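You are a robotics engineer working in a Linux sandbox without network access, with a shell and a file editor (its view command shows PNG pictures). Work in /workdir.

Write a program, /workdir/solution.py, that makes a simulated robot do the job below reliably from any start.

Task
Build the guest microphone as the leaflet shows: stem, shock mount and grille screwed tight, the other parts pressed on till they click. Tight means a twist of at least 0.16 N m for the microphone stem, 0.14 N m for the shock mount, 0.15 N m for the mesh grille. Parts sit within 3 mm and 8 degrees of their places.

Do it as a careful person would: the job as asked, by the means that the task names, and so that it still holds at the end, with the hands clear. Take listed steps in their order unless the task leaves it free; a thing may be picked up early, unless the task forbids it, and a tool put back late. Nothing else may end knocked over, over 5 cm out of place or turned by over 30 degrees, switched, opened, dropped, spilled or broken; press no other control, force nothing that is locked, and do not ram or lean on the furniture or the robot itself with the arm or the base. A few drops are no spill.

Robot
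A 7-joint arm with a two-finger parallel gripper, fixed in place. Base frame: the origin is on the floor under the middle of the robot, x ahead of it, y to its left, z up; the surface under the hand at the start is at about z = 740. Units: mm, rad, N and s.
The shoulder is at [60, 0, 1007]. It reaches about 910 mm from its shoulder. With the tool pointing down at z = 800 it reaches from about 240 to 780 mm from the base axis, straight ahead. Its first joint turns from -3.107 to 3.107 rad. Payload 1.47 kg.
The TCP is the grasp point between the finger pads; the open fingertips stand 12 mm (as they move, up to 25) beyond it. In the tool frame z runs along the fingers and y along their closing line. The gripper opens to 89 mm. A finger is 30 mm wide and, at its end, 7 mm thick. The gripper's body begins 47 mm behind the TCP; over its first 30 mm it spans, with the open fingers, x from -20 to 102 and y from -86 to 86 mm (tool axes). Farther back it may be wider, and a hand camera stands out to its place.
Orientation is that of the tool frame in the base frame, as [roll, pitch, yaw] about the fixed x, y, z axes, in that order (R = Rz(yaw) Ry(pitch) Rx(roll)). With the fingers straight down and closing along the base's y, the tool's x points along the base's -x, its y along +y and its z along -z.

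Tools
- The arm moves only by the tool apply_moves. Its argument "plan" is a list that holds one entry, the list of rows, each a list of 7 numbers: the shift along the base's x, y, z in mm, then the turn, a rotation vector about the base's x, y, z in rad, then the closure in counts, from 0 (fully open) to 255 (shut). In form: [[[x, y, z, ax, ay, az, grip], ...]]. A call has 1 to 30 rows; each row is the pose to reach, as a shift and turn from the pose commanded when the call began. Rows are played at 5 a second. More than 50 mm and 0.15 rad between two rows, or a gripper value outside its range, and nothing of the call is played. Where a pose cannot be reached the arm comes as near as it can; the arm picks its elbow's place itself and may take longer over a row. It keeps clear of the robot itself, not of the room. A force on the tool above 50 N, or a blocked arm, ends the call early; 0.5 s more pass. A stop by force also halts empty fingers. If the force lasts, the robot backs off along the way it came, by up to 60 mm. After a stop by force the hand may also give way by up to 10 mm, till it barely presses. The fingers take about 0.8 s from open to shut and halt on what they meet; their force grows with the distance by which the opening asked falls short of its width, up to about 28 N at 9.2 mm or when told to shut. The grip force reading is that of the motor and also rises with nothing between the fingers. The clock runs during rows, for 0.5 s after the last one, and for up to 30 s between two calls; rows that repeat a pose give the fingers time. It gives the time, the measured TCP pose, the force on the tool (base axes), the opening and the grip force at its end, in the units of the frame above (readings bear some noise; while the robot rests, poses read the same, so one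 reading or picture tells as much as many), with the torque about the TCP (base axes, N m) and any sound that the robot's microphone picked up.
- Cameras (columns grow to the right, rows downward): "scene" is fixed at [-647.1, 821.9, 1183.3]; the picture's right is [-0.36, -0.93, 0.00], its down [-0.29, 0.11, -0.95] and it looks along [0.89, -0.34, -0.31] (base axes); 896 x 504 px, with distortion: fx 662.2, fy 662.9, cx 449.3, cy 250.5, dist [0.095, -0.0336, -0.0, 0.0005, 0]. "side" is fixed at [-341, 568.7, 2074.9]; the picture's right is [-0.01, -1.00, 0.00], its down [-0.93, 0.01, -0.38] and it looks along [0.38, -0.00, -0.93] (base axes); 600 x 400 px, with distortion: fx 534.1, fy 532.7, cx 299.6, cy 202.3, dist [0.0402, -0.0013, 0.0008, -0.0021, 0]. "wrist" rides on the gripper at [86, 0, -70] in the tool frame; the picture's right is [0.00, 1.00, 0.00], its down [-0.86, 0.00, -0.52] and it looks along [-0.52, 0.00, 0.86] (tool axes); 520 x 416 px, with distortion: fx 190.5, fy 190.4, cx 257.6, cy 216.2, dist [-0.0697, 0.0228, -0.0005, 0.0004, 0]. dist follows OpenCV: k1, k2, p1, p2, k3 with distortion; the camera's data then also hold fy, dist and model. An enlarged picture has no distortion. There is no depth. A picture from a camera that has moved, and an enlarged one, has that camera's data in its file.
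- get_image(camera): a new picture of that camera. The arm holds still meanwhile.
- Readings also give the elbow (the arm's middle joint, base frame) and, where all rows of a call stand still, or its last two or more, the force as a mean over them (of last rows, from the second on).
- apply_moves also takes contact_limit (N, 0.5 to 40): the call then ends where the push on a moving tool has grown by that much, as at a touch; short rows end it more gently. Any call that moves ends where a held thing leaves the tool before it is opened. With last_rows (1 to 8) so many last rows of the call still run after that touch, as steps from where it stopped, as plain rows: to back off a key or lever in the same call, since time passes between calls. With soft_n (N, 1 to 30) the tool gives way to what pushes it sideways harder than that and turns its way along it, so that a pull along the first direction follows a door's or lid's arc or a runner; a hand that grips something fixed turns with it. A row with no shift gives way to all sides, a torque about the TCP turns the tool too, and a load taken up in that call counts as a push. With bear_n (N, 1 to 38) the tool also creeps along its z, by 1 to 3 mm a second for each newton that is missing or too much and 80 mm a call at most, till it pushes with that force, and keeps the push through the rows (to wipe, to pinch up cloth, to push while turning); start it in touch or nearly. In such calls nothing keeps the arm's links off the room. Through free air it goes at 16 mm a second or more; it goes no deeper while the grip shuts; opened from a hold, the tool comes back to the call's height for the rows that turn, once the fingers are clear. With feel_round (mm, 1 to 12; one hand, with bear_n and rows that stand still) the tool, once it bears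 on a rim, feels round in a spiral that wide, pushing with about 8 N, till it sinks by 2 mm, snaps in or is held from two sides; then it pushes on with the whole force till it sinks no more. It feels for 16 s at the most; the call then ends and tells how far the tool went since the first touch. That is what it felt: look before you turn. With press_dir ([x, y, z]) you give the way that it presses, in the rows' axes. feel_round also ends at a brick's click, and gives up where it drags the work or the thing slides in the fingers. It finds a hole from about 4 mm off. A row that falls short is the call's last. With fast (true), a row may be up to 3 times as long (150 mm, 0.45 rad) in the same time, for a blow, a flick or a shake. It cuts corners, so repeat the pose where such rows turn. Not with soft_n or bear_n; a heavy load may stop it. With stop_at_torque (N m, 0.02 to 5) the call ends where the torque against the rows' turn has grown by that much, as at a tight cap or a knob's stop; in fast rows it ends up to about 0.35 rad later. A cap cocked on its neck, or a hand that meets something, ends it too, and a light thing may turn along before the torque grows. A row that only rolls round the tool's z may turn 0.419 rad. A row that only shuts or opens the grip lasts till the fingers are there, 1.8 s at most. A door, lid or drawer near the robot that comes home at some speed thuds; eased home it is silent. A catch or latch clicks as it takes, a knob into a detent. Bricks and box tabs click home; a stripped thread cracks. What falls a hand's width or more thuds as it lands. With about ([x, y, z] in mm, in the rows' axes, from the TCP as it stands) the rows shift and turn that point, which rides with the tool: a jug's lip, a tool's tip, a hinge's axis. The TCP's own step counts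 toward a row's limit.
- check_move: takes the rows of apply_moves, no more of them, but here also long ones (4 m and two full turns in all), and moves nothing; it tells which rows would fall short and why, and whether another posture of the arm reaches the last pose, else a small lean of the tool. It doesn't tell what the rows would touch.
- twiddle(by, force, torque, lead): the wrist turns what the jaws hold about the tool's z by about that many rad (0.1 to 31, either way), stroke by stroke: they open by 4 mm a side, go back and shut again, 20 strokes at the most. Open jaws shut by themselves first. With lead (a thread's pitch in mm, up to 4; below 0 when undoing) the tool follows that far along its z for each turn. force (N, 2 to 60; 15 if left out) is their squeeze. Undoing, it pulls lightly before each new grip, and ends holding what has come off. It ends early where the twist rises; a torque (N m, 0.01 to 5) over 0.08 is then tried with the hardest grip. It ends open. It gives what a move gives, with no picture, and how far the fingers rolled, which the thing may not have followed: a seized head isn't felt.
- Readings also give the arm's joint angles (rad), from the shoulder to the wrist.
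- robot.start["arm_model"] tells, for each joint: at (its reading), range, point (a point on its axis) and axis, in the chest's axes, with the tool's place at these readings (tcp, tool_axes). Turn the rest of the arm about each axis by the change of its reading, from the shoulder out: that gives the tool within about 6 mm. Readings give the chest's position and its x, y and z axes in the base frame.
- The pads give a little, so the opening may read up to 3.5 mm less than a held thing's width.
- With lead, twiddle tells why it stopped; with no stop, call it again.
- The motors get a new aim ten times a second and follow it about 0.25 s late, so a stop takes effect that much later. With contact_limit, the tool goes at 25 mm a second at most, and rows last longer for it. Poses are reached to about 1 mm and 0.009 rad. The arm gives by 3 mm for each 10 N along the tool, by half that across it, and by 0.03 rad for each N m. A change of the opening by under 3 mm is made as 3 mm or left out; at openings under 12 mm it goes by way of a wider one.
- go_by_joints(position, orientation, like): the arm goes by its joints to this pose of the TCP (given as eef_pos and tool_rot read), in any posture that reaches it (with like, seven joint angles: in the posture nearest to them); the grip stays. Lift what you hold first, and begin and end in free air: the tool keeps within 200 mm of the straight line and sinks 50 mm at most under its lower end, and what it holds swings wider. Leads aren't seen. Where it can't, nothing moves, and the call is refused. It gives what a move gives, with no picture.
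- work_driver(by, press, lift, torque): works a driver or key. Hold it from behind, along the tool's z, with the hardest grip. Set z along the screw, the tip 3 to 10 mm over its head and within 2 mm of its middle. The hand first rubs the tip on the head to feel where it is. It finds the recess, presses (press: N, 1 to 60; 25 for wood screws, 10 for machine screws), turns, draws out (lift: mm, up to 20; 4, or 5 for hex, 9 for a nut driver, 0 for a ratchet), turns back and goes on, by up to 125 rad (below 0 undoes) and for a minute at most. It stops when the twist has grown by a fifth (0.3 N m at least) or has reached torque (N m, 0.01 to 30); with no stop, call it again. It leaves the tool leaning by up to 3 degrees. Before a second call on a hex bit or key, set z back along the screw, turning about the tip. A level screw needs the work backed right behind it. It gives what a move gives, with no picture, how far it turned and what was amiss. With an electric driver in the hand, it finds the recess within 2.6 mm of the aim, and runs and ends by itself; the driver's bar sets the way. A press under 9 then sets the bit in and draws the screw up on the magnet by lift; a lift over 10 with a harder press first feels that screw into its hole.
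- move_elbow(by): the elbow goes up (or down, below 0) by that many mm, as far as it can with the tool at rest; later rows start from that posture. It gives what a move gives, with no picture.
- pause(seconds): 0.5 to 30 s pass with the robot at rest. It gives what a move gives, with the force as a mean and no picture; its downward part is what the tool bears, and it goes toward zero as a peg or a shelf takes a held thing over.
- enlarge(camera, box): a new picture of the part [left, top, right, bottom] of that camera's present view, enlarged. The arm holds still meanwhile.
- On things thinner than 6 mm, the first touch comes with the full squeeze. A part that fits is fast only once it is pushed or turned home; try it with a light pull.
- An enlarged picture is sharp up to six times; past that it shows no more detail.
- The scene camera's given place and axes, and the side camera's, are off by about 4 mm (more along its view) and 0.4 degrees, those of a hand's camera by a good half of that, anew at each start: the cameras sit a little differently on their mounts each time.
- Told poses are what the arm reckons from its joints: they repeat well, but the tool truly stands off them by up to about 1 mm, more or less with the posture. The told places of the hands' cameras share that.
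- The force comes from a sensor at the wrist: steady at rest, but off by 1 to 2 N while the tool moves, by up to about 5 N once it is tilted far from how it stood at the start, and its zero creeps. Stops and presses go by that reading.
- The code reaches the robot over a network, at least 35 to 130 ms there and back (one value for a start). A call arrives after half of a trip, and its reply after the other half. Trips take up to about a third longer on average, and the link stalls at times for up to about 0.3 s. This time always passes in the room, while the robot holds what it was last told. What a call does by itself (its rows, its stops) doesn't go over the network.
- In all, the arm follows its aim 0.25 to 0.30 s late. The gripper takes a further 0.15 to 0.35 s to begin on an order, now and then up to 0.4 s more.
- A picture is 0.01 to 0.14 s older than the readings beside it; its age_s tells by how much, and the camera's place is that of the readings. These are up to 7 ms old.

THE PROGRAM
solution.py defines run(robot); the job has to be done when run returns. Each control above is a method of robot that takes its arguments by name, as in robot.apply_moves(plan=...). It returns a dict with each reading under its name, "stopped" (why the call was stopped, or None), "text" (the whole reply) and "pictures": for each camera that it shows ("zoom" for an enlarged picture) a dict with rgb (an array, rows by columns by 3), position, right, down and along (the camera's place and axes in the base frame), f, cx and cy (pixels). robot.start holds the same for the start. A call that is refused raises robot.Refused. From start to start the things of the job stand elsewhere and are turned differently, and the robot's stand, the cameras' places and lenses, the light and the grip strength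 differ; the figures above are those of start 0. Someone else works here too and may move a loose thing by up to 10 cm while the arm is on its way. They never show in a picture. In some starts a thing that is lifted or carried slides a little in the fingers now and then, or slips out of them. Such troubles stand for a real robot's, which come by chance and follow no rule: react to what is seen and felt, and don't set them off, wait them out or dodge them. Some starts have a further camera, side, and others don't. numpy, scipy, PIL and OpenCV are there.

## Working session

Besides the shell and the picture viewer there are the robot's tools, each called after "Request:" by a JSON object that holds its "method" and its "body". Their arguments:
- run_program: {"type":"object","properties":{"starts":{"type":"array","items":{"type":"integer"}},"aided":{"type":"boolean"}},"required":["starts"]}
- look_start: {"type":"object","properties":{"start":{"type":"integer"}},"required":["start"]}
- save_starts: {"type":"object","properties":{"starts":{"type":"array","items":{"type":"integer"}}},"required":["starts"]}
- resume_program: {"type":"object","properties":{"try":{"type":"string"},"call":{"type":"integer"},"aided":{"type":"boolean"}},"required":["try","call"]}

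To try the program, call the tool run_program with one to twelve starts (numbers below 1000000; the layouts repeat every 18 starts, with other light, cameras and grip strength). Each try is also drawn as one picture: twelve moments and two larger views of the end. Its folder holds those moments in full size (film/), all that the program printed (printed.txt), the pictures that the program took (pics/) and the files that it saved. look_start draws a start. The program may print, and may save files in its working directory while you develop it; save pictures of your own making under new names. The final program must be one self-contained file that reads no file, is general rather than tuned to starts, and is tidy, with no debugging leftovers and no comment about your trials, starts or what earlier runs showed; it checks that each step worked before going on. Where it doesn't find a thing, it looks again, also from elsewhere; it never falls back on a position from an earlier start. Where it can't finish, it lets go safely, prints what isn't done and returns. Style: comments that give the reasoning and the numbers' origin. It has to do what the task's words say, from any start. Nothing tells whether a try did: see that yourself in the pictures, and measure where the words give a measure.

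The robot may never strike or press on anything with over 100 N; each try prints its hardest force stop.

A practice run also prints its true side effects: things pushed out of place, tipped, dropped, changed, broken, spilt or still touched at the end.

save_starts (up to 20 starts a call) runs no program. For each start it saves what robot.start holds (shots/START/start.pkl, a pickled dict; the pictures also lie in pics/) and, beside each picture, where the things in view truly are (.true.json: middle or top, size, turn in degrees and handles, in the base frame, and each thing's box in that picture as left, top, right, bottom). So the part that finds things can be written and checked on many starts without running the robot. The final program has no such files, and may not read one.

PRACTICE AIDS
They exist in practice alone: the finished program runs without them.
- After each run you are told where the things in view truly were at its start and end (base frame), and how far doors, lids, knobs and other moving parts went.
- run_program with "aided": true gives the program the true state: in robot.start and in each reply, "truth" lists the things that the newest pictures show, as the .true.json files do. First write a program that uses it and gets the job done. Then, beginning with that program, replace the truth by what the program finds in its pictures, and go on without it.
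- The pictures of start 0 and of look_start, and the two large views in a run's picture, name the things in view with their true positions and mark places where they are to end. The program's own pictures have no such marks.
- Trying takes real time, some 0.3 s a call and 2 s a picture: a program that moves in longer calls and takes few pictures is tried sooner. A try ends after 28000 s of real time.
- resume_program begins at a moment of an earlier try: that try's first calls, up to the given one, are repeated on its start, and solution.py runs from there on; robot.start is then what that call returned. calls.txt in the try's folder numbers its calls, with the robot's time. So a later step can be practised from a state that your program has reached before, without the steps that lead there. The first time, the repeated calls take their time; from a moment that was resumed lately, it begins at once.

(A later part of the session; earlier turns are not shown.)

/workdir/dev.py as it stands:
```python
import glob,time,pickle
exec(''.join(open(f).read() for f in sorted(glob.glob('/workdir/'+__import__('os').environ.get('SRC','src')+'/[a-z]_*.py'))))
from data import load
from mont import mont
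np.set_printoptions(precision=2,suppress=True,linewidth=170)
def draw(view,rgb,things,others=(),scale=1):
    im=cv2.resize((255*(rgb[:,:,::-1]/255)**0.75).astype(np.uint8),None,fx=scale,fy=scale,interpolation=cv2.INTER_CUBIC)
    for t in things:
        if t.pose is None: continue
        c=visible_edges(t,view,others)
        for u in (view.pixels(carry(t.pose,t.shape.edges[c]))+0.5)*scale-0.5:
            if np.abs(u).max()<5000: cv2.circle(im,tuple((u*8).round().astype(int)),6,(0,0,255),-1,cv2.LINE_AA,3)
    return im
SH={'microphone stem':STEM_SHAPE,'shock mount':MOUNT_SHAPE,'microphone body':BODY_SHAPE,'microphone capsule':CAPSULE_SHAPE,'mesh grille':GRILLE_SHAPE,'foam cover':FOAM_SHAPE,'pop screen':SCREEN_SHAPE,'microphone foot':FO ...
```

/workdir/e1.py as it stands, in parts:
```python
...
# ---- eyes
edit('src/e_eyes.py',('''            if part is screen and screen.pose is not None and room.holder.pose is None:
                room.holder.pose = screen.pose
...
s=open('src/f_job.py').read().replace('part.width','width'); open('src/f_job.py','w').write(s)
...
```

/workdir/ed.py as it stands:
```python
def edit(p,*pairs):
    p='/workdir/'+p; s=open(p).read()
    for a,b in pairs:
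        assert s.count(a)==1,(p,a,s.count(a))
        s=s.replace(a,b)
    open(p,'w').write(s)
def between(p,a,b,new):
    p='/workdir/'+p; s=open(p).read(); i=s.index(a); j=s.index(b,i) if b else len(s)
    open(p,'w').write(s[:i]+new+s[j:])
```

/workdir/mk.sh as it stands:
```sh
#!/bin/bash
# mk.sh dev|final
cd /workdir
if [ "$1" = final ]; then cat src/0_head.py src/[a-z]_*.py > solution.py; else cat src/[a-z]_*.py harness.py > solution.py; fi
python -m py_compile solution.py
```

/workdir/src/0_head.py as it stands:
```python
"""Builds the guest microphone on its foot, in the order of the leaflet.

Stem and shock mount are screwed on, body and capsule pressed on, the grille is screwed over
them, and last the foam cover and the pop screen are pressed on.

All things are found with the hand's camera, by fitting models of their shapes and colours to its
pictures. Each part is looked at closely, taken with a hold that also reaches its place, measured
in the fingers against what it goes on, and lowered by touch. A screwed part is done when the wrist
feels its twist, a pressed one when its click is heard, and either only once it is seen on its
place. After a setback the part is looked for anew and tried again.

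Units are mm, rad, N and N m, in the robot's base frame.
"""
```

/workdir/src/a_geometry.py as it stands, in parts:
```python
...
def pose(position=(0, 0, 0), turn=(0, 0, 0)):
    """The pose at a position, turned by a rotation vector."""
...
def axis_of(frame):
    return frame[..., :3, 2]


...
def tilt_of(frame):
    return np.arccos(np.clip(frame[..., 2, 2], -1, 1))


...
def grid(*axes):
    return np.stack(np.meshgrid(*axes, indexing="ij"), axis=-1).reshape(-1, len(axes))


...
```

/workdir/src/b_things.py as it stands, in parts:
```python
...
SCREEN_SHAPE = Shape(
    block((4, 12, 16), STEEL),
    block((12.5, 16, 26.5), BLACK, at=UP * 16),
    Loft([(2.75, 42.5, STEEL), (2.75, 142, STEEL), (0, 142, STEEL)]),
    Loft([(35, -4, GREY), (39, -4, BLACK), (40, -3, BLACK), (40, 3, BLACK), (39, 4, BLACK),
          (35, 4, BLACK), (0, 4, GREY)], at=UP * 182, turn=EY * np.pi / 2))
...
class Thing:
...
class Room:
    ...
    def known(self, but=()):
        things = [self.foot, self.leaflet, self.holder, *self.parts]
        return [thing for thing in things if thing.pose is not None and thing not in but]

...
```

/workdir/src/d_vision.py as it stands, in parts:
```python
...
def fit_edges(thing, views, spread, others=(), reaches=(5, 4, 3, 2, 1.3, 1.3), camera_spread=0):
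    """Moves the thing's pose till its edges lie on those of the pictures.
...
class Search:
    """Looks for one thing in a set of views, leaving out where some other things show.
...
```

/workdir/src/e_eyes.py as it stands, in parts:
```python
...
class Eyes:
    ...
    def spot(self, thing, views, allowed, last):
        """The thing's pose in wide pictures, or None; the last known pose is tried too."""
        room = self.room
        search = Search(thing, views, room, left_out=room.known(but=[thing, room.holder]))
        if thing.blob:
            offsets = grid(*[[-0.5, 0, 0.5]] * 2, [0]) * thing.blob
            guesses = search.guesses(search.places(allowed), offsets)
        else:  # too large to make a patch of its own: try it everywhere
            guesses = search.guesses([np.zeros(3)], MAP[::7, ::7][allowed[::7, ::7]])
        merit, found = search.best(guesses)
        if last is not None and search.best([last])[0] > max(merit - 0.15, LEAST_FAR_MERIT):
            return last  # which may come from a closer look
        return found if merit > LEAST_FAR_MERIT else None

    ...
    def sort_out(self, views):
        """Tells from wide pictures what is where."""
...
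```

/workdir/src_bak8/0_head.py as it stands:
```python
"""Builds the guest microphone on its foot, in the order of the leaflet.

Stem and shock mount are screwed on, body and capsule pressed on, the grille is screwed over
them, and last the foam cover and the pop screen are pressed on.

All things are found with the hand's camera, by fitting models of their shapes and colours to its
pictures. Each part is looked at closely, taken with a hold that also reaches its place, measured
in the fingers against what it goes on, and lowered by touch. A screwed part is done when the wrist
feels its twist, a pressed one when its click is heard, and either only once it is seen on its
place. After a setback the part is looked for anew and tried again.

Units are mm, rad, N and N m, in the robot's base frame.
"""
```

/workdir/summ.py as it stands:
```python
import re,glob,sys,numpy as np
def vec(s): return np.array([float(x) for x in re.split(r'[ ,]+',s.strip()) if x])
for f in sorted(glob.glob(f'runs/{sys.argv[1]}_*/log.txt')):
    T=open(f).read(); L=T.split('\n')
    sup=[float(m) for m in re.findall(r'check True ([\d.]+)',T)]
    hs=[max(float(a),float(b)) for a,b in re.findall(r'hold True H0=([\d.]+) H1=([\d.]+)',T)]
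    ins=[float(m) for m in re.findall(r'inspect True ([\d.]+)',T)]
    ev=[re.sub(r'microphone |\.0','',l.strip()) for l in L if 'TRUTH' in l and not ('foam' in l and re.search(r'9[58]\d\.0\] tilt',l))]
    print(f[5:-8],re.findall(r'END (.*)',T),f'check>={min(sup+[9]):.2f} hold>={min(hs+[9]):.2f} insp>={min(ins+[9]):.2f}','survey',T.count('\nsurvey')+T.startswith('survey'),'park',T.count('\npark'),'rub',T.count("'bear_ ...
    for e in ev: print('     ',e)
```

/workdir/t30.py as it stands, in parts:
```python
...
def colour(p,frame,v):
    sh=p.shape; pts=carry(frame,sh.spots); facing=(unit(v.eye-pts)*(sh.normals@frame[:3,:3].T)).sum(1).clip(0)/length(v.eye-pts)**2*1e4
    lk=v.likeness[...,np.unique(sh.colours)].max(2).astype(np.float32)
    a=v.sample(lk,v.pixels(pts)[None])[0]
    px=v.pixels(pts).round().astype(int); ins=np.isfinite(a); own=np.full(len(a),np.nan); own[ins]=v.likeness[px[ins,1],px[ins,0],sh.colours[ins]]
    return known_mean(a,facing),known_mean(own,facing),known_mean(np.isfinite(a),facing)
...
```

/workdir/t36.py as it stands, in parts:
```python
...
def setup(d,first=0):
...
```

```bash
cd /workdir; cat > t37.py <<'E'
from t36 import *
d=sys.argv[1]; name=sys.argv[2]
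e,views,truth=setup(d)
print('truth',truth[name])
sb=Search.best; pl=Search.places
def places(s,a):
    r=pl(s,a)
    if s.thing.name==name: print('places',r[:,:2].tolist())
    return r
Search.places=places
def best(s,gs):
    if s.thing.name==name:
        for g in gs:
            t=Thing(name,s.shape,pose=g); c0=s.colour(g[None])[0]; b=t.centre
            sup=fit_edges(t,s.views,s.thing.shake,s.room.known(but=[s.thing])).support
            print(' ',b,round(np.degrees(tilt_of(g))),axis_of(g),'col %.2f'%c0,'->',t.centre,round(np.degrees(tilt_of(t.pose))),axis_of(t.pose),'col %.2f sup %.2f'%(s.colour(t.pose[None])[0],sup))
    return sb(s,gs)
Search.best=best
e.sort_out(views)
ims=[draw(v,v.rgb,e.room.known(),scale=1) for v in views]
cv2.imwrite('v/m.jpg',np.vstack([np.hstack(ims[k:k+3]) for k in (1,5)]))
E
for d in 061_start103 061_start99 055_start81 056_start92 060_start96; do echo $d; python t37.py runs/$d "microphone stem"; grep -m3 TRUTH runs/$d/log.txt; done 2>&1 | cut -c1-200
```

```text
061_start103
truth (array([ 78., 511., 759.]), 96, None)
places [[72.0, 488.0], [88.0, 1016.0], [128.0, 1016.0], [40.0, 684.0], [76.0, 328.0]]
  [ 75.8  502.99 760.5 ] 91 [ 0.23  0.97 -0.01] col 0.68 -> [ 74.05 503.65 756.89] 82 [0.28 0.95 0.13] col 0.63 sup 0.16
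  [ 76.51 503.2  764.47] 84 [-0.16 -0.98  0.1 ] col 0.66 -> [ 74.08 500.11 757.82] 80 [-0.14 -0.97  0.18] col 0.62 sup 0.19
  [ 79.02 488.   783.82] 16 [ 0.27 -0.07  0.96] col 0.54 -> [ 78.9  486.69 784.28] 17 [ 0.29 -0.06  0.96] col 0.54 sup 0.16
  [ 39.26 686.92 784.06] 22 [ 0.27 -0.25  0.93] col 0.60 -> [ 38.86 689.07 781.21] 21 [ 0.29 -0.22  0.93] col 0.63 sup 0.18
  [ 38.03 685.42 781.2 ] 174 [-0.09  0.05 -0.99] col 0.54 -> [ 35.7  690.87 776.17] 172 [-0.12  0.08 -0.99] col 0.48 sup 0.20
  [ 40.6  693.79 759.5 ] 93 [ 0.77  0.63 -0.05] col 0.50 -> [ 39.83 691.87 763.02] 87 [0.72 0.69 0.05] col 0.44 sup 0.21
  [ 38.58 684.98 783.59] 14 [-0.02 -0.24  0.97] col 0.55 -> [ 37.99 686.24 784.55] 15 [-0.1  -0.25  0.96] col 0.45 sup 0.16
  TRUTH foam cover [222.0, 506.0, 997.0] -> [222.0, 507.0, 955.0] tilt 0 at #425
061_start99
truth (array([163., 629., 759.]), 96, None)
places [[172.0, 1016.0], [144.0, 640.0], [108.0, 692.0], [192.0, 288.0], [120.0, 360.0]]
  [145.81 638.25 783.88] 17 [ 0.2  -0.22  0.95] col 0.61 -> [145.35 638.57 781.72] 15 [ 0.2  -0.15  0.97] col 0.59 sup 0.16
  [157.44 635.48 761.54] 89 [ 0.88 -0.48  0.02] col 0.68 -> [158.35 637.22 760.58] 96 [ 0.86 -0.5  -0.1 ] col 0.63 sup 0.17
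  [155.09 635.46 763.76] 85 [-0.91  0.41  0.08] col 0.64 -> [154.88 637.08 760.16] 84 [-0.91  0.39  0.11] col 0.61 sup 0.18
  [108.24 692.13 784.03] 21 [ 0.29 -0.22  0.93] col 0.64 -> [108.68 692.88 784.01] 19 [ 0.27 -0.18  0.95] col 0.63 sup 0.18
  [106.33 690.66 781.18] 176 [-0.06  0.04 -1.  ] col 0.56 -> [103.93 693.83 780.73] 173 [-0.07  0.09 -0.99] col 0.52 sup 0.23
  [145.05 638.42 782.99] 9 [ 0.11 -0.12  0.99] col 0.59 -> [144.86 636.9  784.24] 9 [ 0.15 -0.07  0.99] col 0.52 sup 0.15
  [191.   278.99 758.16] 85 [-0.57  0.82  0.09] col 0.50 -> [193.   279.03 753.93] 94 [-0.58  0.81 -0.07] col 0.43 sup 0.17
  TRUTH foam cover [293.0, 507.0, 996.0] -> [292.0, 508.0, 955.0] tilt 0 at #380
055_start81
truth (array([163., 629., 759.]), 96, None)
places [[176.0, 1016.0], [144.0, 640.0], [108.0, 692.0], [116.0, 360.0], [268.0, 208.0]]
  [110.21 691.41 784.04] 21 [ 0.29 -0.21  0.93] col 0.64 -> [110.36 693.66 783.71] 20 [ 0.27 -0.21  0.94] col 0.58 sup 0.18
  [108.26 690.08 781.17] 176 [-0.06  0.02 -1.  ] col 0.55 -> [106.48 693.38 780.07] 174 [-0.06  0.09 -0.99] col 0.47 sup 0.20
  [147.22 637.15 783.59] 14 [ 0.15 -0.19  0.97] col 0.61 -> [148.32 637.02 783.26] 10 [ 0.11 -0.14  0.98] col 0.59 sup 0.18
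  [157.44 635.57 761.36] 89 [ 0.88 -0.48  0.01] col 0.66 -> [160.1  635.55 762.75] 81 [ 0.82 -0.55  0.16] col 0.63 sup 0.18
  [145.6  638.05 782.33] 6 [ 0.05 -0.08  0.99] col 0.57 -> [147.67 635.57 786.07] 5 [ 0.05 -0.06  1.  ] col 0.55 sup 0.15
  [156.08 635.   763.63] 86 [-0.91  0.42  0.08] col 0.62 -> [155.39 636.58 760.56] 80 [-0.91  0.39  0.17] col 0.61 sup 0.20
  [107.35 359.32 754.25] 91 [ 0.81 -0.59 -0.02] col 0.50 -> [110.55 359.   752.26] 99 [ 0.78 -0.61 -0.16] col 0.45 sup 0.16
  TRUTH foam cover [293.0, 507.0, 996.0] -> [292.0, 507.0, 955.0] tilt 0 at #428
056_start92
truth (array([ 90., 581., 759.]), 96, None)
places [[108.0, 588.0], [76.0, 724.0], [252.0, 804.0], [176.0, 300.0], [104.0, 372.0]]
  [265.94 804.15 753.53] 96 [-0.79  0.6  -0.11] col 0.74 -> [267.49 803.37 757.63] 99 [-0.75  0.64 -0.15] col 0.67 sup 0.25
  [268.71 801.21 755.61] 89 [ 0.67 -0.74  0.02] col 0.70 -> [271.75 802.83 751.95] 88 [ 0.7  -0.71  0.04] col 0.69 sup 0.23
  [ 94.76 583.45 765.55] 82 [0.92 0.38 0.13] col 0.64 -> [ 94.94 585.69 762.35] 70 [0.86 0.38 0.34] col 0.59 sup 0.18
  [ 96.01 583.17 763.99] 85 [-0.89 -0.44  0.09] col 0.63 -> [ 91.93 584.33 758.58] 87 [-0.89 -0.46  0.05] col 0.56 sup 0.26
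  [ 76.41 723.79 784.05] 22 [ 0.29 -0.23  0.93] col 0.62 -> [ 75.86 726.07 783.65] 22 [ 0.29 -0.23  0.93] col 0.55 sup 0.20
  [ 74.47 722.83 781.2 ] 174 [-0.07  0.06 -1.  ] col 0.54 -> [ 70.91 727.79 777.68] 171 [-0.07  0.14 -0.99] col 0.39 sup 0.23
  [ 74.89 723.   783.43] 13 [-0.1  -0.19  0.98] col 0.51 -> [ 74.99 722.99 783.97] 15 [-0.12 -0.24  0.96] col 0.50 sup 0.16
  TRUTH foam cover [257.0, 541.0, 996.0] -> [256.0, 543.0, 955.0] tilt 0 at #411
060_start96
truth (array([ 29., 629., 759.]), 96, None)
places [[104.0, 1016.0], [8.0, 632.0], [44.0, 692.0], [140.0, 272.0], [-296.0, 700.0]]
  [ 23.44 632.19 759.79] 93 [ 1.   -0.03 -0.05] col 0.69 -> [ 22.66 633.52 754.25] 106 [ 0.96  0.01 -0.27] col 0.64 sup 0.18
  [ 21.41 631.08 763.42] 86 [-1.    0.03  0.07] col 0.64 -> [ 19.96 631.57 763.41] 79 [-0.98 -0.06  0.2 ] col 0.63 sup 0.22
  [ 42.81 700.1  761.32] 89 [0.89 0.45 0.01] col 0.47 -> [ 42.67 701.07 759.18] 86 [0.9  0.43 0.07] col 0.49 sup 0.10
  [ 11.49 629.85 783.96] 19 [ 0.28 -0.16  0.95] col 0.53 -> [ 14.11 627.14 786.02] 15 [ 0.23 -0.1   0.97] col 0.45 sup 0.16
  [ 36.8  691.11 783.37] 12 [-0.15 -0.15  0.98] col 0.50 -> [ 38.62 689.4  786.01] 15 [-0.14 -0.21  0.97] col 0.44 sup 0.16
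  [ 36.21 702.34 783.77] 16 [0.18 0.21 0.96] col 0.46 -> [ 35.63 703.73 780.35] 12 [0.12 0.17 0.98] col 0.45 sup 0.17
  [ 46.65 703.11 760.06] 92 [-0.64 -0.77 -0.03] col 0.46 -> [ 48.5  701.35 767.37] 91 [-0.71 -0.71 -0.02] col 0.42 sup 0.25
  TRUTH foam cover [223.0, 505.0, 996.0] -> [224.0, 501.0, 983.0] tilt 9 at #384
  TRUTH foam cover [223.0, 503.0, 971.0] -> [222.0, 505.0, 953.0] tilt 0 at #409
```

```bash
cd /workdir; cp -r src src_bak9; python - <<'E'
from ed import *
edit('src/e_eyes.py',
("""        search = Search(thing, views, room, left_out=room.known(but=[thing, room.holder]))
        if thing.blob:
            offsets = grid(*[[-0.5, 0, 0.5]] * 2, [0]) * thing.blob
""","""        own = [thing, room.holder] if thing.shape is SCREEN_SHAPE else [thing]
        search = Search(thing, views, room, left_out=room.known(but=own))
        if thing.blob:  # the patch may be that of its thick end alone
            offsets = grid(*[np.linspace(-1, 1, 5)] * 2, [0]) * thing.blob
"""))
E
time OMP_NUM_THREADS=1 timeout 570 python t36.py '06*,05[56]*'
```

```text
runs/061_start103 [('microphone stem', 0.78, 11.8, 1)]
runs/061_start99 [('shock mount', 0.96, 372.3, 94)]
runs/055_start81 [('shock mount', 0.93, 430.0, 94)]
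runs/056_start93 skip TypeError("'NoneType' object is not subscriptable")
microphone stem 27 good 26 merit [0.93 0.97 1.02] err [2.5 4.5]
shock mount 27 good 25 merit [1.07 1.09 1.24] err [1.8  3.62]
microphone body 27 good 27 merit [0.72 1.01 1.11] err [2.   3.46]
microphone capsule 27 good 27 merit [0.92 0.95 1.08] err [1.9  3.58]
mesh grille 27 good 27 merit [0.83 0.92 1.01] err [2.1  3.74]
foam cover 27 good 27 merit [0.99 1.01 1.14] err [2.   3.74]
pop screen 27 good 27 merit [0.62 0.71 0.81] err [2.1 3.9]
real	5m0.441s
user	8m56.072s
sys	0m2.353s
```

```bash
cd /workdir; python t37.py runs/061_start103 "microphone stem" | cut -c1-200;  python t37.py runs/061_start99 "shock mount" | cut -c1-200; grep -E "spot.*shock" runs/061_start99/log.txt runs/055_start81/log.txt | cut -c1-200
```

```text
truth (array([ 78., 511., 759.]), 96, None)
places [[72.0, 488.0], [88.0, 1016.0], [128.0, 1016.0], [76.0, 328.0], [224.0, 180.0]]
  [ 77.4  504.2  764.25] 85 [-0.23 -0.97  0.1 ] col 0.66 -> [ 77.27 502.5  761.44] 93 [-0.27 -0.96 -0.05] col 0.65 sup 0.13
  [ 76.12 505.23 764.51] 84 [-0.13 -0.99  0.1 ] col 0.66 -> [ 72.95 503.24 766.32] 95 [-0.2  -0.98 -0.08] col 0.56 sup 0.22
  [ 79.02 488.   783.82] 16 [ 0.27 -0.07  0.96] col 0.54 -> [ 78.9  486.69 784.28] 17 [ 0.29 -0.06  0.96] col 0.54 sup 0.16
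  [ 74.45 489.67 783.32] 12 [-0.01  0.2   0.98] col 0.52 -> [ 74.12 489.9  782.23] 16 [0.02 0.28 0.96] col 0.51 sup 0.13
  [ 74.17 489.58 781.18] 172 [ 0.01 -0.14 -0.99] col 0.45 -> [ 75.05 487.96 782.42] 170 [ 0.05 -0.17 -0.98] col 0.40 sup 0.16
  [ 64.52 329.15 756.32] 88 [ 0.8  -0.6   0.04] col 0.42 -> [ 66.15 329.07 756.53] 93 [ 0.75 -0.66 -0.05] col 0.39 sup 0.12
  [ 63.8  329.54 753.23] 95 [-0.62  0.78 -0.09] col 0.40 -> [ 66.5  330.36 751.67] 98 [-0.6   0.79 -0.14] col 0.34 sup 0.13
truth (array([229., 709., 766.]), 22, None)
places [[176.0, 1016.0], [232.0, 724.0], [488.0, 396.0], [192.0, 288.0], [116.0, 364.0]]
  [233.42 710.15 776.63] 95 [-0.95  0.31 -0.09] col 0.55 -> [234.85 711.56 774.73] 97 [-0.91  0.4  -0.12] col 0.53 sup 0.25
  [229.31 710.89 768.31] 5 [0.09 0.   1.  ] col 0.50 -> [228.17 711.67 767.25] 12 [0.18 0.11 0.98] col 0.46 sup 0.34
  [232.08 709.12 775.14] 98 [-0.68  0.73 -0.13] col 0.56 -> [233.98 709.39 776.66] 101 [-0.67  0.72 -0.2 ] col 0.48 sup 0.22
  [228.1  711.83 766.21] 20 [0.25 0.24 0.94] col 0.55 -> [228.03 711.27 768.4 ] 22 [0.28 0.25 0.92] col 0.52 sup 0.40
  [238.66 722.71 772.36] 170 [ 0.15  0.1  -0.98] col 0.40 -> [239.45 721.19 771.73] 172 [ 0.12  0.08 -0.99] col 0.37 sup 0.14
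  [177.85 274.59 771.2 ] 97 [ 0.68  0.73 -0.11] col 0.41 -> [179.07 283.14 768.27] 117 [ 0.62  0.64 -0.45] col 0.25 sup 0.56
  [101.51 351.48 771.88] 99 [ 0.67  0.73 -0.15] col 0.40 -> [104.82 358.05 769.83] 116 [ 0.63  0.64 -0.45] col 0.29 sup 0.66
runs/061_start99/log.txt:  spot 0.81 0.96 shock mount c=[177.6 281.9 767. ] tilt=116.5 err=[ -51.4 -427.1    1. ] true tilt=22
runs/061_start99/log.txt:  spot 0.92 0.98 shock mount c=[228.  711.3 768.3] tilt=22.4 err=[-1.   2.3  2.3] true tilt=22
runs/055_start81/log.txt:  spot 0.92 0.93 shock mount c=[182.4 278.1 769.2] tilt=116.1 err=[ -46.6 -430.9    3.2] true tilt=22
runs/055_start81/log.txt:  spot 0.91 0.93 shock mount c=[179.4 282.  768.6] tilt=116.0 err=[ -49.6 -427.     2.6] true tilt=22
runs/055_start81/log.txt:  spot 0.75 0.97 shock mount c=[230.6 710.8 765. ] tilt=11.9 err=[ 1.6  1.8 -1. ] true tilt=22
```

```bash
cd /workdir; sed -i "s/sup=fit_edges(t,s.views,s.thing.shake,s.room.known(but=\[s.thing\])).support/fit=fit_edges(t,s.views,s.thing.shake,s.room.known(but=[s.thing]),(8,6,4,3,2,1.3,1.3)); sup=fit.support; print(fit.count,end='')/" t37.py; python t37.py runs/061_start103 "microphone stem" | cut -c1-200;  python t37.py runs/061_start99 "shock mount" | cut -c1-200;  python t37.py runs/061_start99 "microphone capsule" | cut -c1-200
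```

```text
truth (array([ 78., 511., 759.]), 96, None)
places [[72.0, 488.0], [88.0, 1016.0], [128.0, 1016.0], [76.0, 328.0], [224.0, 180.0]]
637  [ 77.4  504.2  764.25] 85 [-0.23 -0.97  0.1 ] col 0.66 -> [ 80.14 499.21 761.35] 81 [-0.26 -0.95  0.16] col 0.52 sup 0.18
633  [ 76.12 505.23 764.51] 84 [-0.13 -0.99  0.1 ] col 0.66 -> [ 72.74 501.08 761.89] 81 [-0.21 -0.96  0.16] col 0.56 sup 0.19
582  [ 79.02 488.   783.82] 16 [ 0.27 -0.07  0.96] col 0.54 -> [ 79.07 486.93 783.57] 17 [ 0.28 -0.06  0.96] col 0.54 sup 0.15
575  [ 74.45 489.67 783.32] 12 [-0.01  0.2   0.98] col 0.52 -> [ 75.47 489.04 784.2 ] 18 [-0.01  0.31  0.95] col 0.48 sup 0.13
440  [ 74.17 489.58 781.18] 172 [ 0.01 -0.14 -0.99] col 0.45 -> [ 75.5  488.29 782.02] 170 [ 0.07 -0.16 -0.99] col 0.39 sup 0.15
431  [ 64.52 329.15 756.32] 88 [ 0.8  -0.6   0.04] col 0.42 -> [ 70.58 327.97 754.12] 90 [ 0.83 -0.56 -0.01] col 0.33 sup 0.15
409  [ 63.8  329.54 753.23] 95 [-0.62  0.78 -0.09] col 0.40 -> [ 65.22 331.68 752.15] 105 [-0.63  0.73 -0.26] col 0.34 sup 0.12
truth (array([229., 709., 766.]), 22, None)
places [[176.0, 1016.0], [232.0, 724.0], [488.0, 396.0], [192.0, 288.0], [116.0, 364.0]]
721  [233.42 710.15 776.63] 95 [-0.95  0.31 -0.09] col 0.55 -> [235.51 712.63 773.19] 97 [-0.91  0.39 -0.12] col 0.51 sup 0.27
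964  [229.31 710.89 768.31] 5 [0.09 0.   1.  ] col 0.50 -> [228.2  711.76 767.15] 12 [0.18 0.12 0.98] col 0.46 sup 0.35
719  [232.08 709.12 775.14] 98 [-0.68  0.73 -0.13] col 0.56 -> [234.09 709.17 776.72] 100 [-0.68  0.71 -0.18] col 0.47 sup 0.20
902  [228.1  711.83 766.21] 20 [0.25 0.24 0.94] col 0.55 -> [228.06 711.33 768.25] 23 [0.28 0.26 0.92] col 0.51 sup 0.42
847  [238.66 722.71 772.36] 170 [ 0.15  0.1  -0.98] col 0.40 -> [239.32 720.58 771.78] 173 [ 0.1   0.07 -0.99] col 0.36 sup 0.15
295  [177.85 274.59 771.2 ] 97 [ 0.68  0.73 -0.11] col 0.41 -> [179.08 283.14 768.3 ] 117 [ 0.62  0.64 -0.45] col 0.25 sup 0.56
188  [101.51 351.48 771.88] 99 [ 0.67  0.73 -0.15] col 0.40 -> [104.89 358.06 769.88] 116 [ 0.63  0.64 -0.44] col 0.29 sup 0.66
truth (array([232., 294., 751.]), 90, None)
places [[140.0, 644.0], [188.0, 1016.0], [232.0, 296.0], [504.0, 388.0], [184.0, 288.0]]
236  [232.03 297.53 751.93] 93 [-0.73 -0.68 -0.04] col 0.54 -> [232.53 297.56 752.56] 84 [-0.73 -0.67  0.11] col 0.52 sup 0.47
236  [232.3  297.52 751.8 ] 92 [-0.51 -0.86 -0.03] col 0.52 -> [232.55 297.08 752.07] 84 [-0.7  -0.71  0.1 ] col 0.51 sup 0.43
258  [232.64 297.92 752.32] 172 [ 0.13  0.04 -0.99] col 0.37 -> [230.86 295.97 748.78] 174 [-0.02  0.1  -0.99] col 0.35 sup 0.36
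374  [138.65 645.29 759.79] 18 [ 0.17 -0.25  0.95] col 0.33 -> [137.72 642.88 764.35] 24 [ 0.11 -0.4   0.91] col 0.27 sup 0.22
```

```bash
cd /workdir; ./mk.sh dev
```

```text
(no output)
```

Request:
{"method": "run_program", "body": {"starts": [105,106,107,108,109,110,111], "aided": true}}

```text
start 105: the program ran to its end; ended at 711 s after 460 calls; force stops 0; side effects: none; picture: runs/062_start105/film.png
truly, at the start (base frame, mm): microphone stem middle [218.0, 381.0, 759.0], turned -97.0 degrees; shock mount middle [61.0, 447.0, 768.0], turned -86.0 degrees; microphone body middle [374.0, 328.0, 767.0], turned 42.0 degrees; microphone capsule middle [424.0, 426.0, 757.0], turned 152.0 degrees; mesh grille middle [320.0, 171.0, 769.0], turned 143.0 degrees; foam cover middle [469.0, 380.0, 775.0], turned -129.0 degrees; pop screen middle [110.0, 633.0, 857.0], turned -45.0 degrees; purple t-shirt middle [724.0, 283.0, 784.0], its own corners (two of the hem, then the upper outer ends) [[652.0, 344.0, 743.0], [744.0, 289.0, 742.0], [576.0, 249.0, 752.0], [718.0, 374.0, 741.0]], the middle of its top edge [780.0, 183.0, 745.0], 12% lying open
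truly, at the end (base frame, mm): microphone stem middle [293.0, 434.0, 799.0], turned 174.0 degrees; shock mount middle [293.0, 434.0, 846.0], turned -125.0 degrees; microphone body middle [293.0, 434.0, 890.0], turned -26.0 degrees; microphone capsule middle [293.0, 434.0, 940.0], turned 163.0 degrees; mesh grille middle [293.0, 434.0, 945.0], turned 178.0 degrees; foam cover middle [293.0, 434.0, 954.0], turned -129.0 degrees; pop screen middle [240.0, 489.0, 876.0], turned -47.0 degrees; microphone foot middle [273.0, 454.0, 763.0], turned -46.0 degrees; green work board middle [244.0, 428.0, 751.0], turned -45.0 degrees; guest microphone leaflet middle [535.0, 573.0, 873.0], turned -52.0 degrees
microphone body: it is no longer where it was
The microphone is built.

start 106: the program ran to its end; ended at 822 s after 527 calls; force stops 0; side effects: none; picture: runs/062_start106/film.png
truly, at the start (base frame, mm): microphone stem middle [155.0, 540.0, 759.0], turned -116.0 degrees; shock mount middle [124.0, 456.0, 768.0], turned -22.0 degrees; microphone body middle [458.0, 405.0, 767.0], turned -115.0 degrees; microphone capsule middle [209.0, 440.0, 757.0], turned -24.0 degrees; mesh grille middle [450.0, 321.0, 769.0], turned -118.0 degrees; foam cover middle [537.0, 270.0, 772.0], turned 37.0 degrees; pop screen middle [145.0, 668.0, 857.0], turned -45.0 degrees; green work board middle [279.0, 463.0, 751.0], turned -45.0 degrees
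truly, at the end (base frame, mm): microphone stem middle [327.0, 470.0, 799.0], turned -138.0 degrees; shock mount middle [327.0, 470.0, 846.0], turned -52.0 degrees; microphone body middle [327.0, 470.0, 890.0], turned -32.0 degrees; microphone capsule middle [327.0, 470.0, 940.0], turned -29.0 degrees; mesh grille middle [327.0, 470.0, 945.0], turned -78.0 degrees; foam cover middle [327.0, 470.0, 954.0], turned 79.0 degrees; pop screen middle [274.0, 525.0, 876.0], turned -45.0 degrees; microphone foot middle [307.0, 490.0, 763.0], turned -46.0 degrees; green work board middle [279.0, 463.0, 751.0], turned -45.0 degrees; guest microphone leaflet middle [556.0, 622.0, 873.0], turned -36.0 degrees
microphone stem: the fingers touched something on the way down
microphone stem: the fingers touched something on the way down
shock mount: it is no longer where it was
microphone body: it is not to be seen on its place
The microphone is built.

start 107: the program ran to its end; ended at 796 s after 496 calls; force stops 0; side effects: none; picture: runs/062_start107/film.png
truly, at the start (base frame, mm): microphone stem middle [70.0, 604.0, 759.0], turned -150.0 degrees; shock mount middle [221.0, 721.0, 766.0], turned -68.0 degrees; microphone body middle [176.0, 434.0, 767.0], turned 119.0 degrees; microphone capsule middle [404.0, 509.0, 757.0], turned 112.0 degrees; mesh grille middle [433.0, 392.0, 769.0], turned -39.0 degrees; foam cover middle [414.0, 203.0, 769.0], turned -58.0 degrees; pop screen middle [110.0, 704.0, 857.0], turned -45.0 degrees; microphone foot middle [272.0, 527.0, 763.0], turned -45.0 degrees; green work board middle [244.0, 499.0, 751.0], turned -45.0 degrees; purple t-shirt middle [724.0, 354.0, 784.0], its own corners (two of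 the hem, then the upper outer ends) [[652.0, 415.0, 743.0], [744.0, 360.0, 742.0], [576.0, 320.0, 752.0], [718.0, 445.0, 741.0]], the middle of its top edge [780.0, 254.0, 745.0], 12% lying open; guest microphone leaflet middle [534.0, 706.0, 873.0], turned -30.0 degrees
truly, at the end (base frame, mm): microphone stem middle [291.0, 506.0, 799.0], turned -4.0 degrees; shock mount middle [291.0, 506.0, 846.0], turned -111.0 degrees; microphone body middle [291.0, 506.0, 890.0], turned -38.0 degrees; microphone capsule middle [291.0, 506.0, 940.0], turned 124.0 degrees; mesh grille middle [291.0, 506.0, 945.0], turned -7.0 degrees; foam cover middle [291.0, 506.0, 954.0], turned -42.0 degrees; pop screen middle [238.0, 561.0, 876.0], turned -45.0 degrees; microphone foot middle [272.0, 526.0, 763.0], turned -46.0 degrees; green work board middle [244.0, 499.0, 751.0], turned -45.0 degrees; guest microphone leaflet middle [534.0, 706.0, 873.0], turned -30.0 degrees
microphone stem: it is not to be seen on its place
The microphone is built.

start 108: the program ran to its end; ended at 653 s after 419 calls; force stops 0; side effects: none; picture: runs/062_start108/film.png
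truly, at the start (base frame, mm): microphone stem middle [41.0, 680.0, 759.0], turned -1.0 degrees; shock mount middle [-55.0, 522.0, 765.0], turned -155.0 degrees; microphone body middle [64.0, 468.0, 767.0], turned 21.0 degrees; microphone capsule middle [233.0, 404.0, 757.0], turned -137.0 degrees; mesh grille middle [377.0, 409.0, 769.0], turned -71.0 degrees; foam cover middle [268.0, 308.0, 775.0], turned 138.0 degrees; pop screen middle [4.0, 739.0, 857.0], turned -45.0 degrees; purple t-shirt middle [618.0, 390.0, 784.0], its own corners (two of the hem, then the upper outer ends) [[546.0, 450.0, 743.0], [638.0, 395.0, 742.0], [470.0, 355.0, 752.0], [612.0, 480.0, 741.0]], the middle of its top edge [674.0, 289.0, 745.0], 12% lying open; microphone foot middle [166.0, 562.0, 763.0], turned -45.0 degrees
truly, at the end (base frame, mm): microphone stem middle [187.0, 541.0, 799.0], turned 10.0 degrees; shock mount middle [187.0, 541.0, 846.0], turned 155.0 degrees; microphone body middle [187.0, 541.0, 890.0], turned -3.0 degrees; microphone capsule middle [187.0, 541.0, 940.0], turned -137.0 degrees; mesh grille middle [187.0, 541.0, 945.0], turned -31.0 degrees; foam cover middle [187.0, 541.0, 954.0], turned 148.0 degrees; pop screen middle [134.0, 596.0, 876.0], turned -46.0 degrees; microphone foot middle [167.0, 561.0, 763.0], turned -46.0 degrees; green work board middle [138.0, 534.0, 751.0], turned -45.0 degrees; guest microphone leaflet middle [358.0, 812.0, 873.0], turned -50.0 degrees
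The microphone is built.

start 109: the program ran to its end; ended at 713 s after 430 calls; force stops 0; side effects: none; picture: runs/062_start109/film.png
truly, at the start (base frame, mm): microphone stem middle [95.0, 605.0, 759.0], turned -97.0 degrees; shock mount middle [216.0, 805.0, 762.0], turned -169.0 degrees; microphone body middle [225.0, 340.0, 767.0], turned -137.0 degrees; microphone capsule middle [293.0, 631.0, 757.0], turned -70.0 degrees; mesh grille middle [487.0, 320.0, 768.0], turned -61.0 degrees; foam cover middle [469.0, 476.0, 773.0], turned 163.0 degrees; pop screen middle [110.0, 704.0, 857.0], turned -45.0 degrees; green work board middle [244.0, 499.0, 751.0], turned -45.0 degrees; microphone foot middle [272.0, 527.0, 763.0], turned -45.0 degrees
truly, at the end (base frame, mm): microphone stem middle [293.0, 507.0, 799.0], turned -14.0 degrees; shock mount middle [293.0, 507.0, 846.0], turned -140.0 degrees; microphone body middle [293.0, 507.0, 890.0], turned -140.0 degrees; microphone capsule middle [293.0, 507.0, 940.0], turned -83.0 degrees; mesh grille middle [293.0, 507.0, 945.0], turned -7.0 degrees; foam cover middle [293.0, 507.0, 954.0], turned 170.0 degrees; pop screen middle [239.0, 561.0, 876.0], turned -45.0 degrees; microphone foot middle [273.0, 527.0, 763.0], turned -45.0 degrees; green work board middle [244.0, 499.0, 751.0], turned -45.0 degrees; guest microphone leaflet middle [535.0, 676.0, 873.0], turned -55.0 degrees
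The microphone is built.

start 110: the program ran to its end; ended at 663 s after 433 calls; force stops 0; side effects: none; picture: runs/062_start110/film.png
truly, at the start (base frame, mm): microphone stem middle [90.0, 581.0, 759.0], turned -156.0 degrees; shock mount middle [138.0, 675.0, 768.0], turned -45.0 degrees; microphone body middle [166.0, 445.0, 767.0], turned 3.0 degrees; microphone capsule middle [281.0, 634.0, 757.0], turned 155.0 degrees; mesh grille middle [473.0, 350.0, 763.0], turned 81.0 degrees; foam cover middle [310.0, 257.0, 775.0], turned -60.0 degrees; pop screen middle [74.0, 739.0, 857.0], turned -45.0 degrees; green work board middle [209.0, 534.0, 751.0], turned -45.0 degrees; microphone foot middle [237.0, 562.0, 763.0], turned -45.0 degrees
truly, at the end (base frame, mm): microphone stem middle [257.0, 541.0, 799.0], turned -6.0 degrees; shock mount middle [257.0, 541.0, 846.0], turned -43.0 degrees; microphone body middle [257.0, 541.0, 890.0], turned -68.0 degrees; microphone capsule middle [257.0, 541.0, 940.0], turned 158.0 degrees; mesh grille middle [257.0, 541.0, 945.0], turned 134.0 degrees; foam cover middle [257.0, 541.0, 954.0], turned -47.0 degrees; pop screen middle [204.0, 595.0, 876.0], turned -46.0 degrees; microphone foot middle [237.0, 561.0, 763.0], turned -46.0 degrees; green work board middle [209.0, 534.0, 751.0], turned -45.0 degrees; guest microphone leaflet middle [458.0, 763.0, 873.0], turned -38.0 degrees
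The microphone is built.

start 111: the program ran to its end; ended at 620 s after 398 calls; force stops 0; side effects: none; picture: runs/062_start111/film.png
truly, at the start (base frame, mm): microphone stem middle [396.0, 270.0, 759.0], turned 80.0 degrees; shock mount middle [576.0, 239.0, 762.0], turned 143.0 degrees; microphone body middle [305.0, -65.0, 767.0], turned 132.0 degrees; microphone capsule middle [406.0, 21.0, 757.0], turned -45.0 degrees; mesh grille middle [539.0, -133.0, 769.0], turned -156.0 degrees; foam cover middle [374.0, -149.0, 775.0], turned 165.0 degrees; pop screen middle [475.0, 370.0, 857.0], turned -90.0 degrees; purple t-shirt middle [663.0, -311.0, 784.0], its own corners (two of the hem, then the upper outer ends) [[655.0, -218.0, 743.0], [681.0, -322.0, 742.0], [534.0, -231.0, 752.0], [722.0, -243.0, 741.0]], the middle of its top edge [631.0, -422.0, 745.0], 12% lying open
truly, at the end (base frame, mm): microphone stem middle [463.0, 102.0, 799.0], turned -50.0 degrees; shock mount middle [463.0, 102.0, 846.0], turned 135.0 degrees; microphone body middle [463.0, 102.0, 890.0], turned -124.0 degrees; microphone capsule middle [463.0, 102.0, 940.0], turned -28.0 degrees; mesh grille middle [463.0, 102.0, 945.0], turned -107.0 degrees; foam cover middle [463.0, 102.0, 954.0], turned -158.0 degrees; pop screen middle [464.0, 178.0, 876.0], turned -92.0 degrees; microphone foot middle [463.0, 130.0, 763.0], turned -91.0 degrees; green work board middle [425.0, 130.0, 751.0], turned -90.0 degrees; guest microphone leaflet middle [748.0, 149.0, 873.0], turned -85.0 degrees
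foam cover: the pads no longer feel it
The microphone is built.
```

```bash
cd /workdir; python summ.py 062 | cut -c1-220; cat ev.sh; ./ev.sh 062_start106 9 1 | cut -c1-230 | head -70
```

```text
062_start105 ['calls=460 real=896 cpu=92'] check>=0.48 hold>=0.57 insp>=1.09 survey 2 park 0 rub 0 spiral 0 cramped 0 false 10 thud 0 slants ['78', '0', '78', '65', '0', '0', '0', '0']
      TRUTH body [372, 331, 767] -> [325, 294, 767] tilt 90 at #194
062_start106 ['calls=527 real=996 cpu=108'] check>=0.00 hold>=0.52 insp>=0.81 survey 2 park 0 rub 1 spiral 1 cramped 0 false 10 thud 0 slants ['65', '65', '65', '65', '0', '90', '0', '0', '0', '10']
      TRUTH shock mount [124, 456, 768] -> [141, 480, 768] tilt 0 at #43
062_start107 ['calls=496 real=983 cpu=123'] check>=0.41 hold>=0.53 insp>=0.28 survey 3 park 0 rub 2 spiral 2 cramped 0 false 10 thud 0 slants ['65', '20', '65', '0', '0', '0', '20']
      TRUTH stem [284, 509, 810] -> [292, 507, 803] tilt 0 at #68
      TRUTH foam cover [289, 506, 996] -> [292, 506, 966] tilt 3 at #445
062_start108 ['calls=419 real=872 cpu=72'] check>=0.40 hold>=0.59 insp>=1.09 survey 1 park 0 rub 1 spiral 1 cramped 0 false 7 thud 0 slants ['65', '0', '65', '0', '0', '0', '30']
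062_start109 ['calls=430 real=855 cpu=77'] check>=0.44 hold>=0.57 insp>=0.99 survey 1 park 0 rub 1 spiral 1 cramped 0 false 8 thud 0 slants ['65', '30', '65', '0', '0', '0', '20']
062_start110 ['calls=433 real=878 cpu=75'] check>=0.47 hold>=0.57 insp>=1.05 survey 1 park 0 rub 0 spiral 0 cramped 0 false 8 thud 0 slants ['65', '0', '65', '0', '0', '0', '30']
062_start111 ['calls=398 real=826 cpu=72'] check>=0.36 hold>=0.54 insp>=1.02 survey 1 park 0 rub 0 spiral 0 cramped 0 false 8 thud 0 slants ['65', '0', '65', '0', '0', '0', '0']
#!/bin/bash
# ev.sh run before after
grep -n -B${2:-6} -A${3:-2} "SETBACK in \(pick\|insert\|screw\|press\|park\|inspect\|survey\)" /workdir/runs/$1/log.txt | grep -v "SETBACK in advance" | sed -E 's/ q=\[[^]]*\]//; s/ +/ /g; s/; the commanded.*//; s/the force on the tool changed by as much as was asked/TOUCH/; s/\[ /[/g; s/\. / /g; s/-0 /0 /g; s/microphone //g; s/contact_limit/cl/' | cut -c1-${W:-190}
51-approach stem cpu=49
52- #41 t=93.9 n=1 [0 0 0 0 0 0 123.2] -> [73.5, 501.5, 872.9] w=46.1 F=[-0.4, 0.6, 0.5] Mz=-0.01 
53- TRUTH shock mount [124.0, 456.0, 768.0] -> [141.0, 480.0, 768.0] tilt 0 at #43
54- #43 t=98.9 n=21 [75.97 16.52 -29.85 -0.13 0.62 -2.21 123.2 ] -> [149.0, 517.8, 842.3] w=46.1 F=[-0.3, 0.6, 0.3] Mz=0.0 
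55- #44 t=100.3 n=4 [21.41 -3.86 -4.19 -0.04 0.11 -0.29 123.2 ] -> [170.7, 514.7, 839.5] w=46.1 F=[-0.2, 0.8, 0.9] Mz=0.0 
56- approach slant=65 lean=31 hold=[-18.13 0 28.12]
57- check True 0.56 pic 45 stem c=[153.9 540.2 759.6] tilt=95.7 err=[-1.1 0.2 0.6] true tilt=96
58- #46 t=101.6 n=3 [-3.03 3.64 -9.96 0 0 0 123.2 ] -> [168.2, 517.3, 828.2] w=46.1 F=[-0.2, 0.7, 0.7] Mz=0.02 
59- #47 t=103.2 n=3 [-15.31 24.37 -45.07 0 0 0 123.2 ] {'cl': 3.5} -> [163.6, 526.1, 817.1] w=46.1 F=[-0.3, 1.6, 3.1] Mz=-0.02 stopped in row 2: TOUCH
60:SETBACK in pick: the fingers touched something on the way down
--
71-pick stem cpu=51
72-approach stem cpu=51
73- #59 t=120.2 n=1 [0 0 0 0 0 0 123.2] -> [72.9, 501.2, 871.4] w=46.1 F=[-0.3, 0.7, 0.8] Mz=-0.01 
74- #61 t=125.4 n=22 [84.57 15.79 -29.96 -0.15 0.64 -2.3 123.2 ] -> [158.2, 516.0, 841.0] w=46.1 F=[-0.3, 0.2, 0.7] Mz=-0.01 
75- #62 t=126.6 n=3 [12.98 -1.79 -2.65 -0.03 0.07 -0.18 123.2 ] -> [170.7, 514.6, 838.6] w=46.1 F=[-0.4, 0.8, 0.5] Mz=0.01 
76- approach slant=65 lean=31 hold=[-18.13 0 28.12]
77- check True 0.56 pic 63 stem c=[154.2 540.1 759.8] tilt=95.8 err=[-0.8 0.1 0.8] true tilt=96
78- #64 t=128.0 n=3 [-2.53 3.65 -8.83 0.01 0 -0.01 123.2 ] -> [167.4, 519.0, 829.5] w=45.6 F=[-0.2, 0.7, 0.7] Mz=0.01 
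79- #65 t=129.6 n=3 [-14.15 22.55 -46.11 0 0 0 123.2 ] {'cl': 3.5} -> [163.6, 526.6, 815.3] w=46.1 F=[-0.2, 0.7, 0.5] Mz=0.02 stopped in row 2: TOUCH
80:SETBACK in pick: the fingers touched something on the way down
--
171- #157 t=269.6 n=16 [-15.73 -55.11 -0.58 0 0 1.57 140.39] -> [198.3, 407.7, 877.6] w=40.0 F=[0.1, 0.7, 0.0] Mz=0.0 
172- inspect True 0.81 shock mount c=[133.3 473 776.7] tilt=88.1 err=[-3.7 -6 8.7] true tilt=0
173-pick shock mount cpu=57
174-approach shock mount cpu=57
175- #159 t=273.2 n=1 [0 0 0 0 0 0 42.98] -> [198.3, 407.8, 877.6] w=73.9 F=[0.0, 0.7, 0.0] Mz=0.0 
176- #161 t=278.4 n=22 [-54.54 96.28 -27.45 -0.32 -0.39 -2.33 42.98] -> [143.5, 504.8, 850.2] w=73.9 F=[-0.1, 1.0, 0.5] Mz=0.01 
177- #162 t=279.2 n=1 [-0.47 -0.15 -0.5 0 -0.01 -0.02 42.98] -> [143.7, 504.4, 850.0] w=73.9 F=[-0.1, 0.8, 0.3] Mz=0.02 
178- approach slant=65 lean=23 hold=[-21.75 0 19.38]
179- check False 0.27 pic 163 shock mount c=[133.3 473 776.7] tilt=88.1 err=[-3.7 -6 8.7] true tilt=0
180:SETBACK in pick: it is no longer where it was
--
295- inserted over_seat=6.7
296-press body cpu=66
297- #270 t=442.3 n=7 [0 0 0 0 0 0 255.] {'bear_n': 6, 'soft_n': 1} -> [340.3, 464.0, 901.4] w=41.3 F=[0.1, 0.0, 4.3] Mz=0.06 
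298- #271 t=444.9 n=10 [0 0 4.5 0 0 0 255 ] {'cl': 3.0} -> [340.3, 464.0, 903.3] w=41.3 F=[-0.1, 0.7, -1.9] Mz=0.06 
299- #272 t=446.1 n=1 [0 0 0 0 0 0 106.01] -> [340.2, 464.0, 904.0] w=51.5 F=[0.4, 0.5, 0.3] Mz=0.1 
300- #273 t=447.5 n=4 [65.35 -25.08 -0.53 0 0 0 106.01] -> [405.2, 438.4, 902.9] w=51.5 F=[0.2, 0.5, 0.9] Mz=0.08 
301- #274 t=448.9 n=1 [0 0 0 0 0 0 209.16] -> [405.2, 438.4, 902.9] w=15.7 F=[0.3, 0.4, 1.0] Mz=0.07 
302- #276 t=454.9 n=26 [-76.41 30.28 127.78 -0.31 -1.56 0.27 209.16] -> [328.8, 469.0, 1031.1] w=15.7 F=[0.3, 0.3, 0.6] Mz=0.0 
303- check True 0.70 pic 277 body c=[328.4 470.3 895.7] tilt=0.3 err=[1.4 -0.7 4.7] true tilt=0
304:SETBACK in press: it is not to be seen on its place
```

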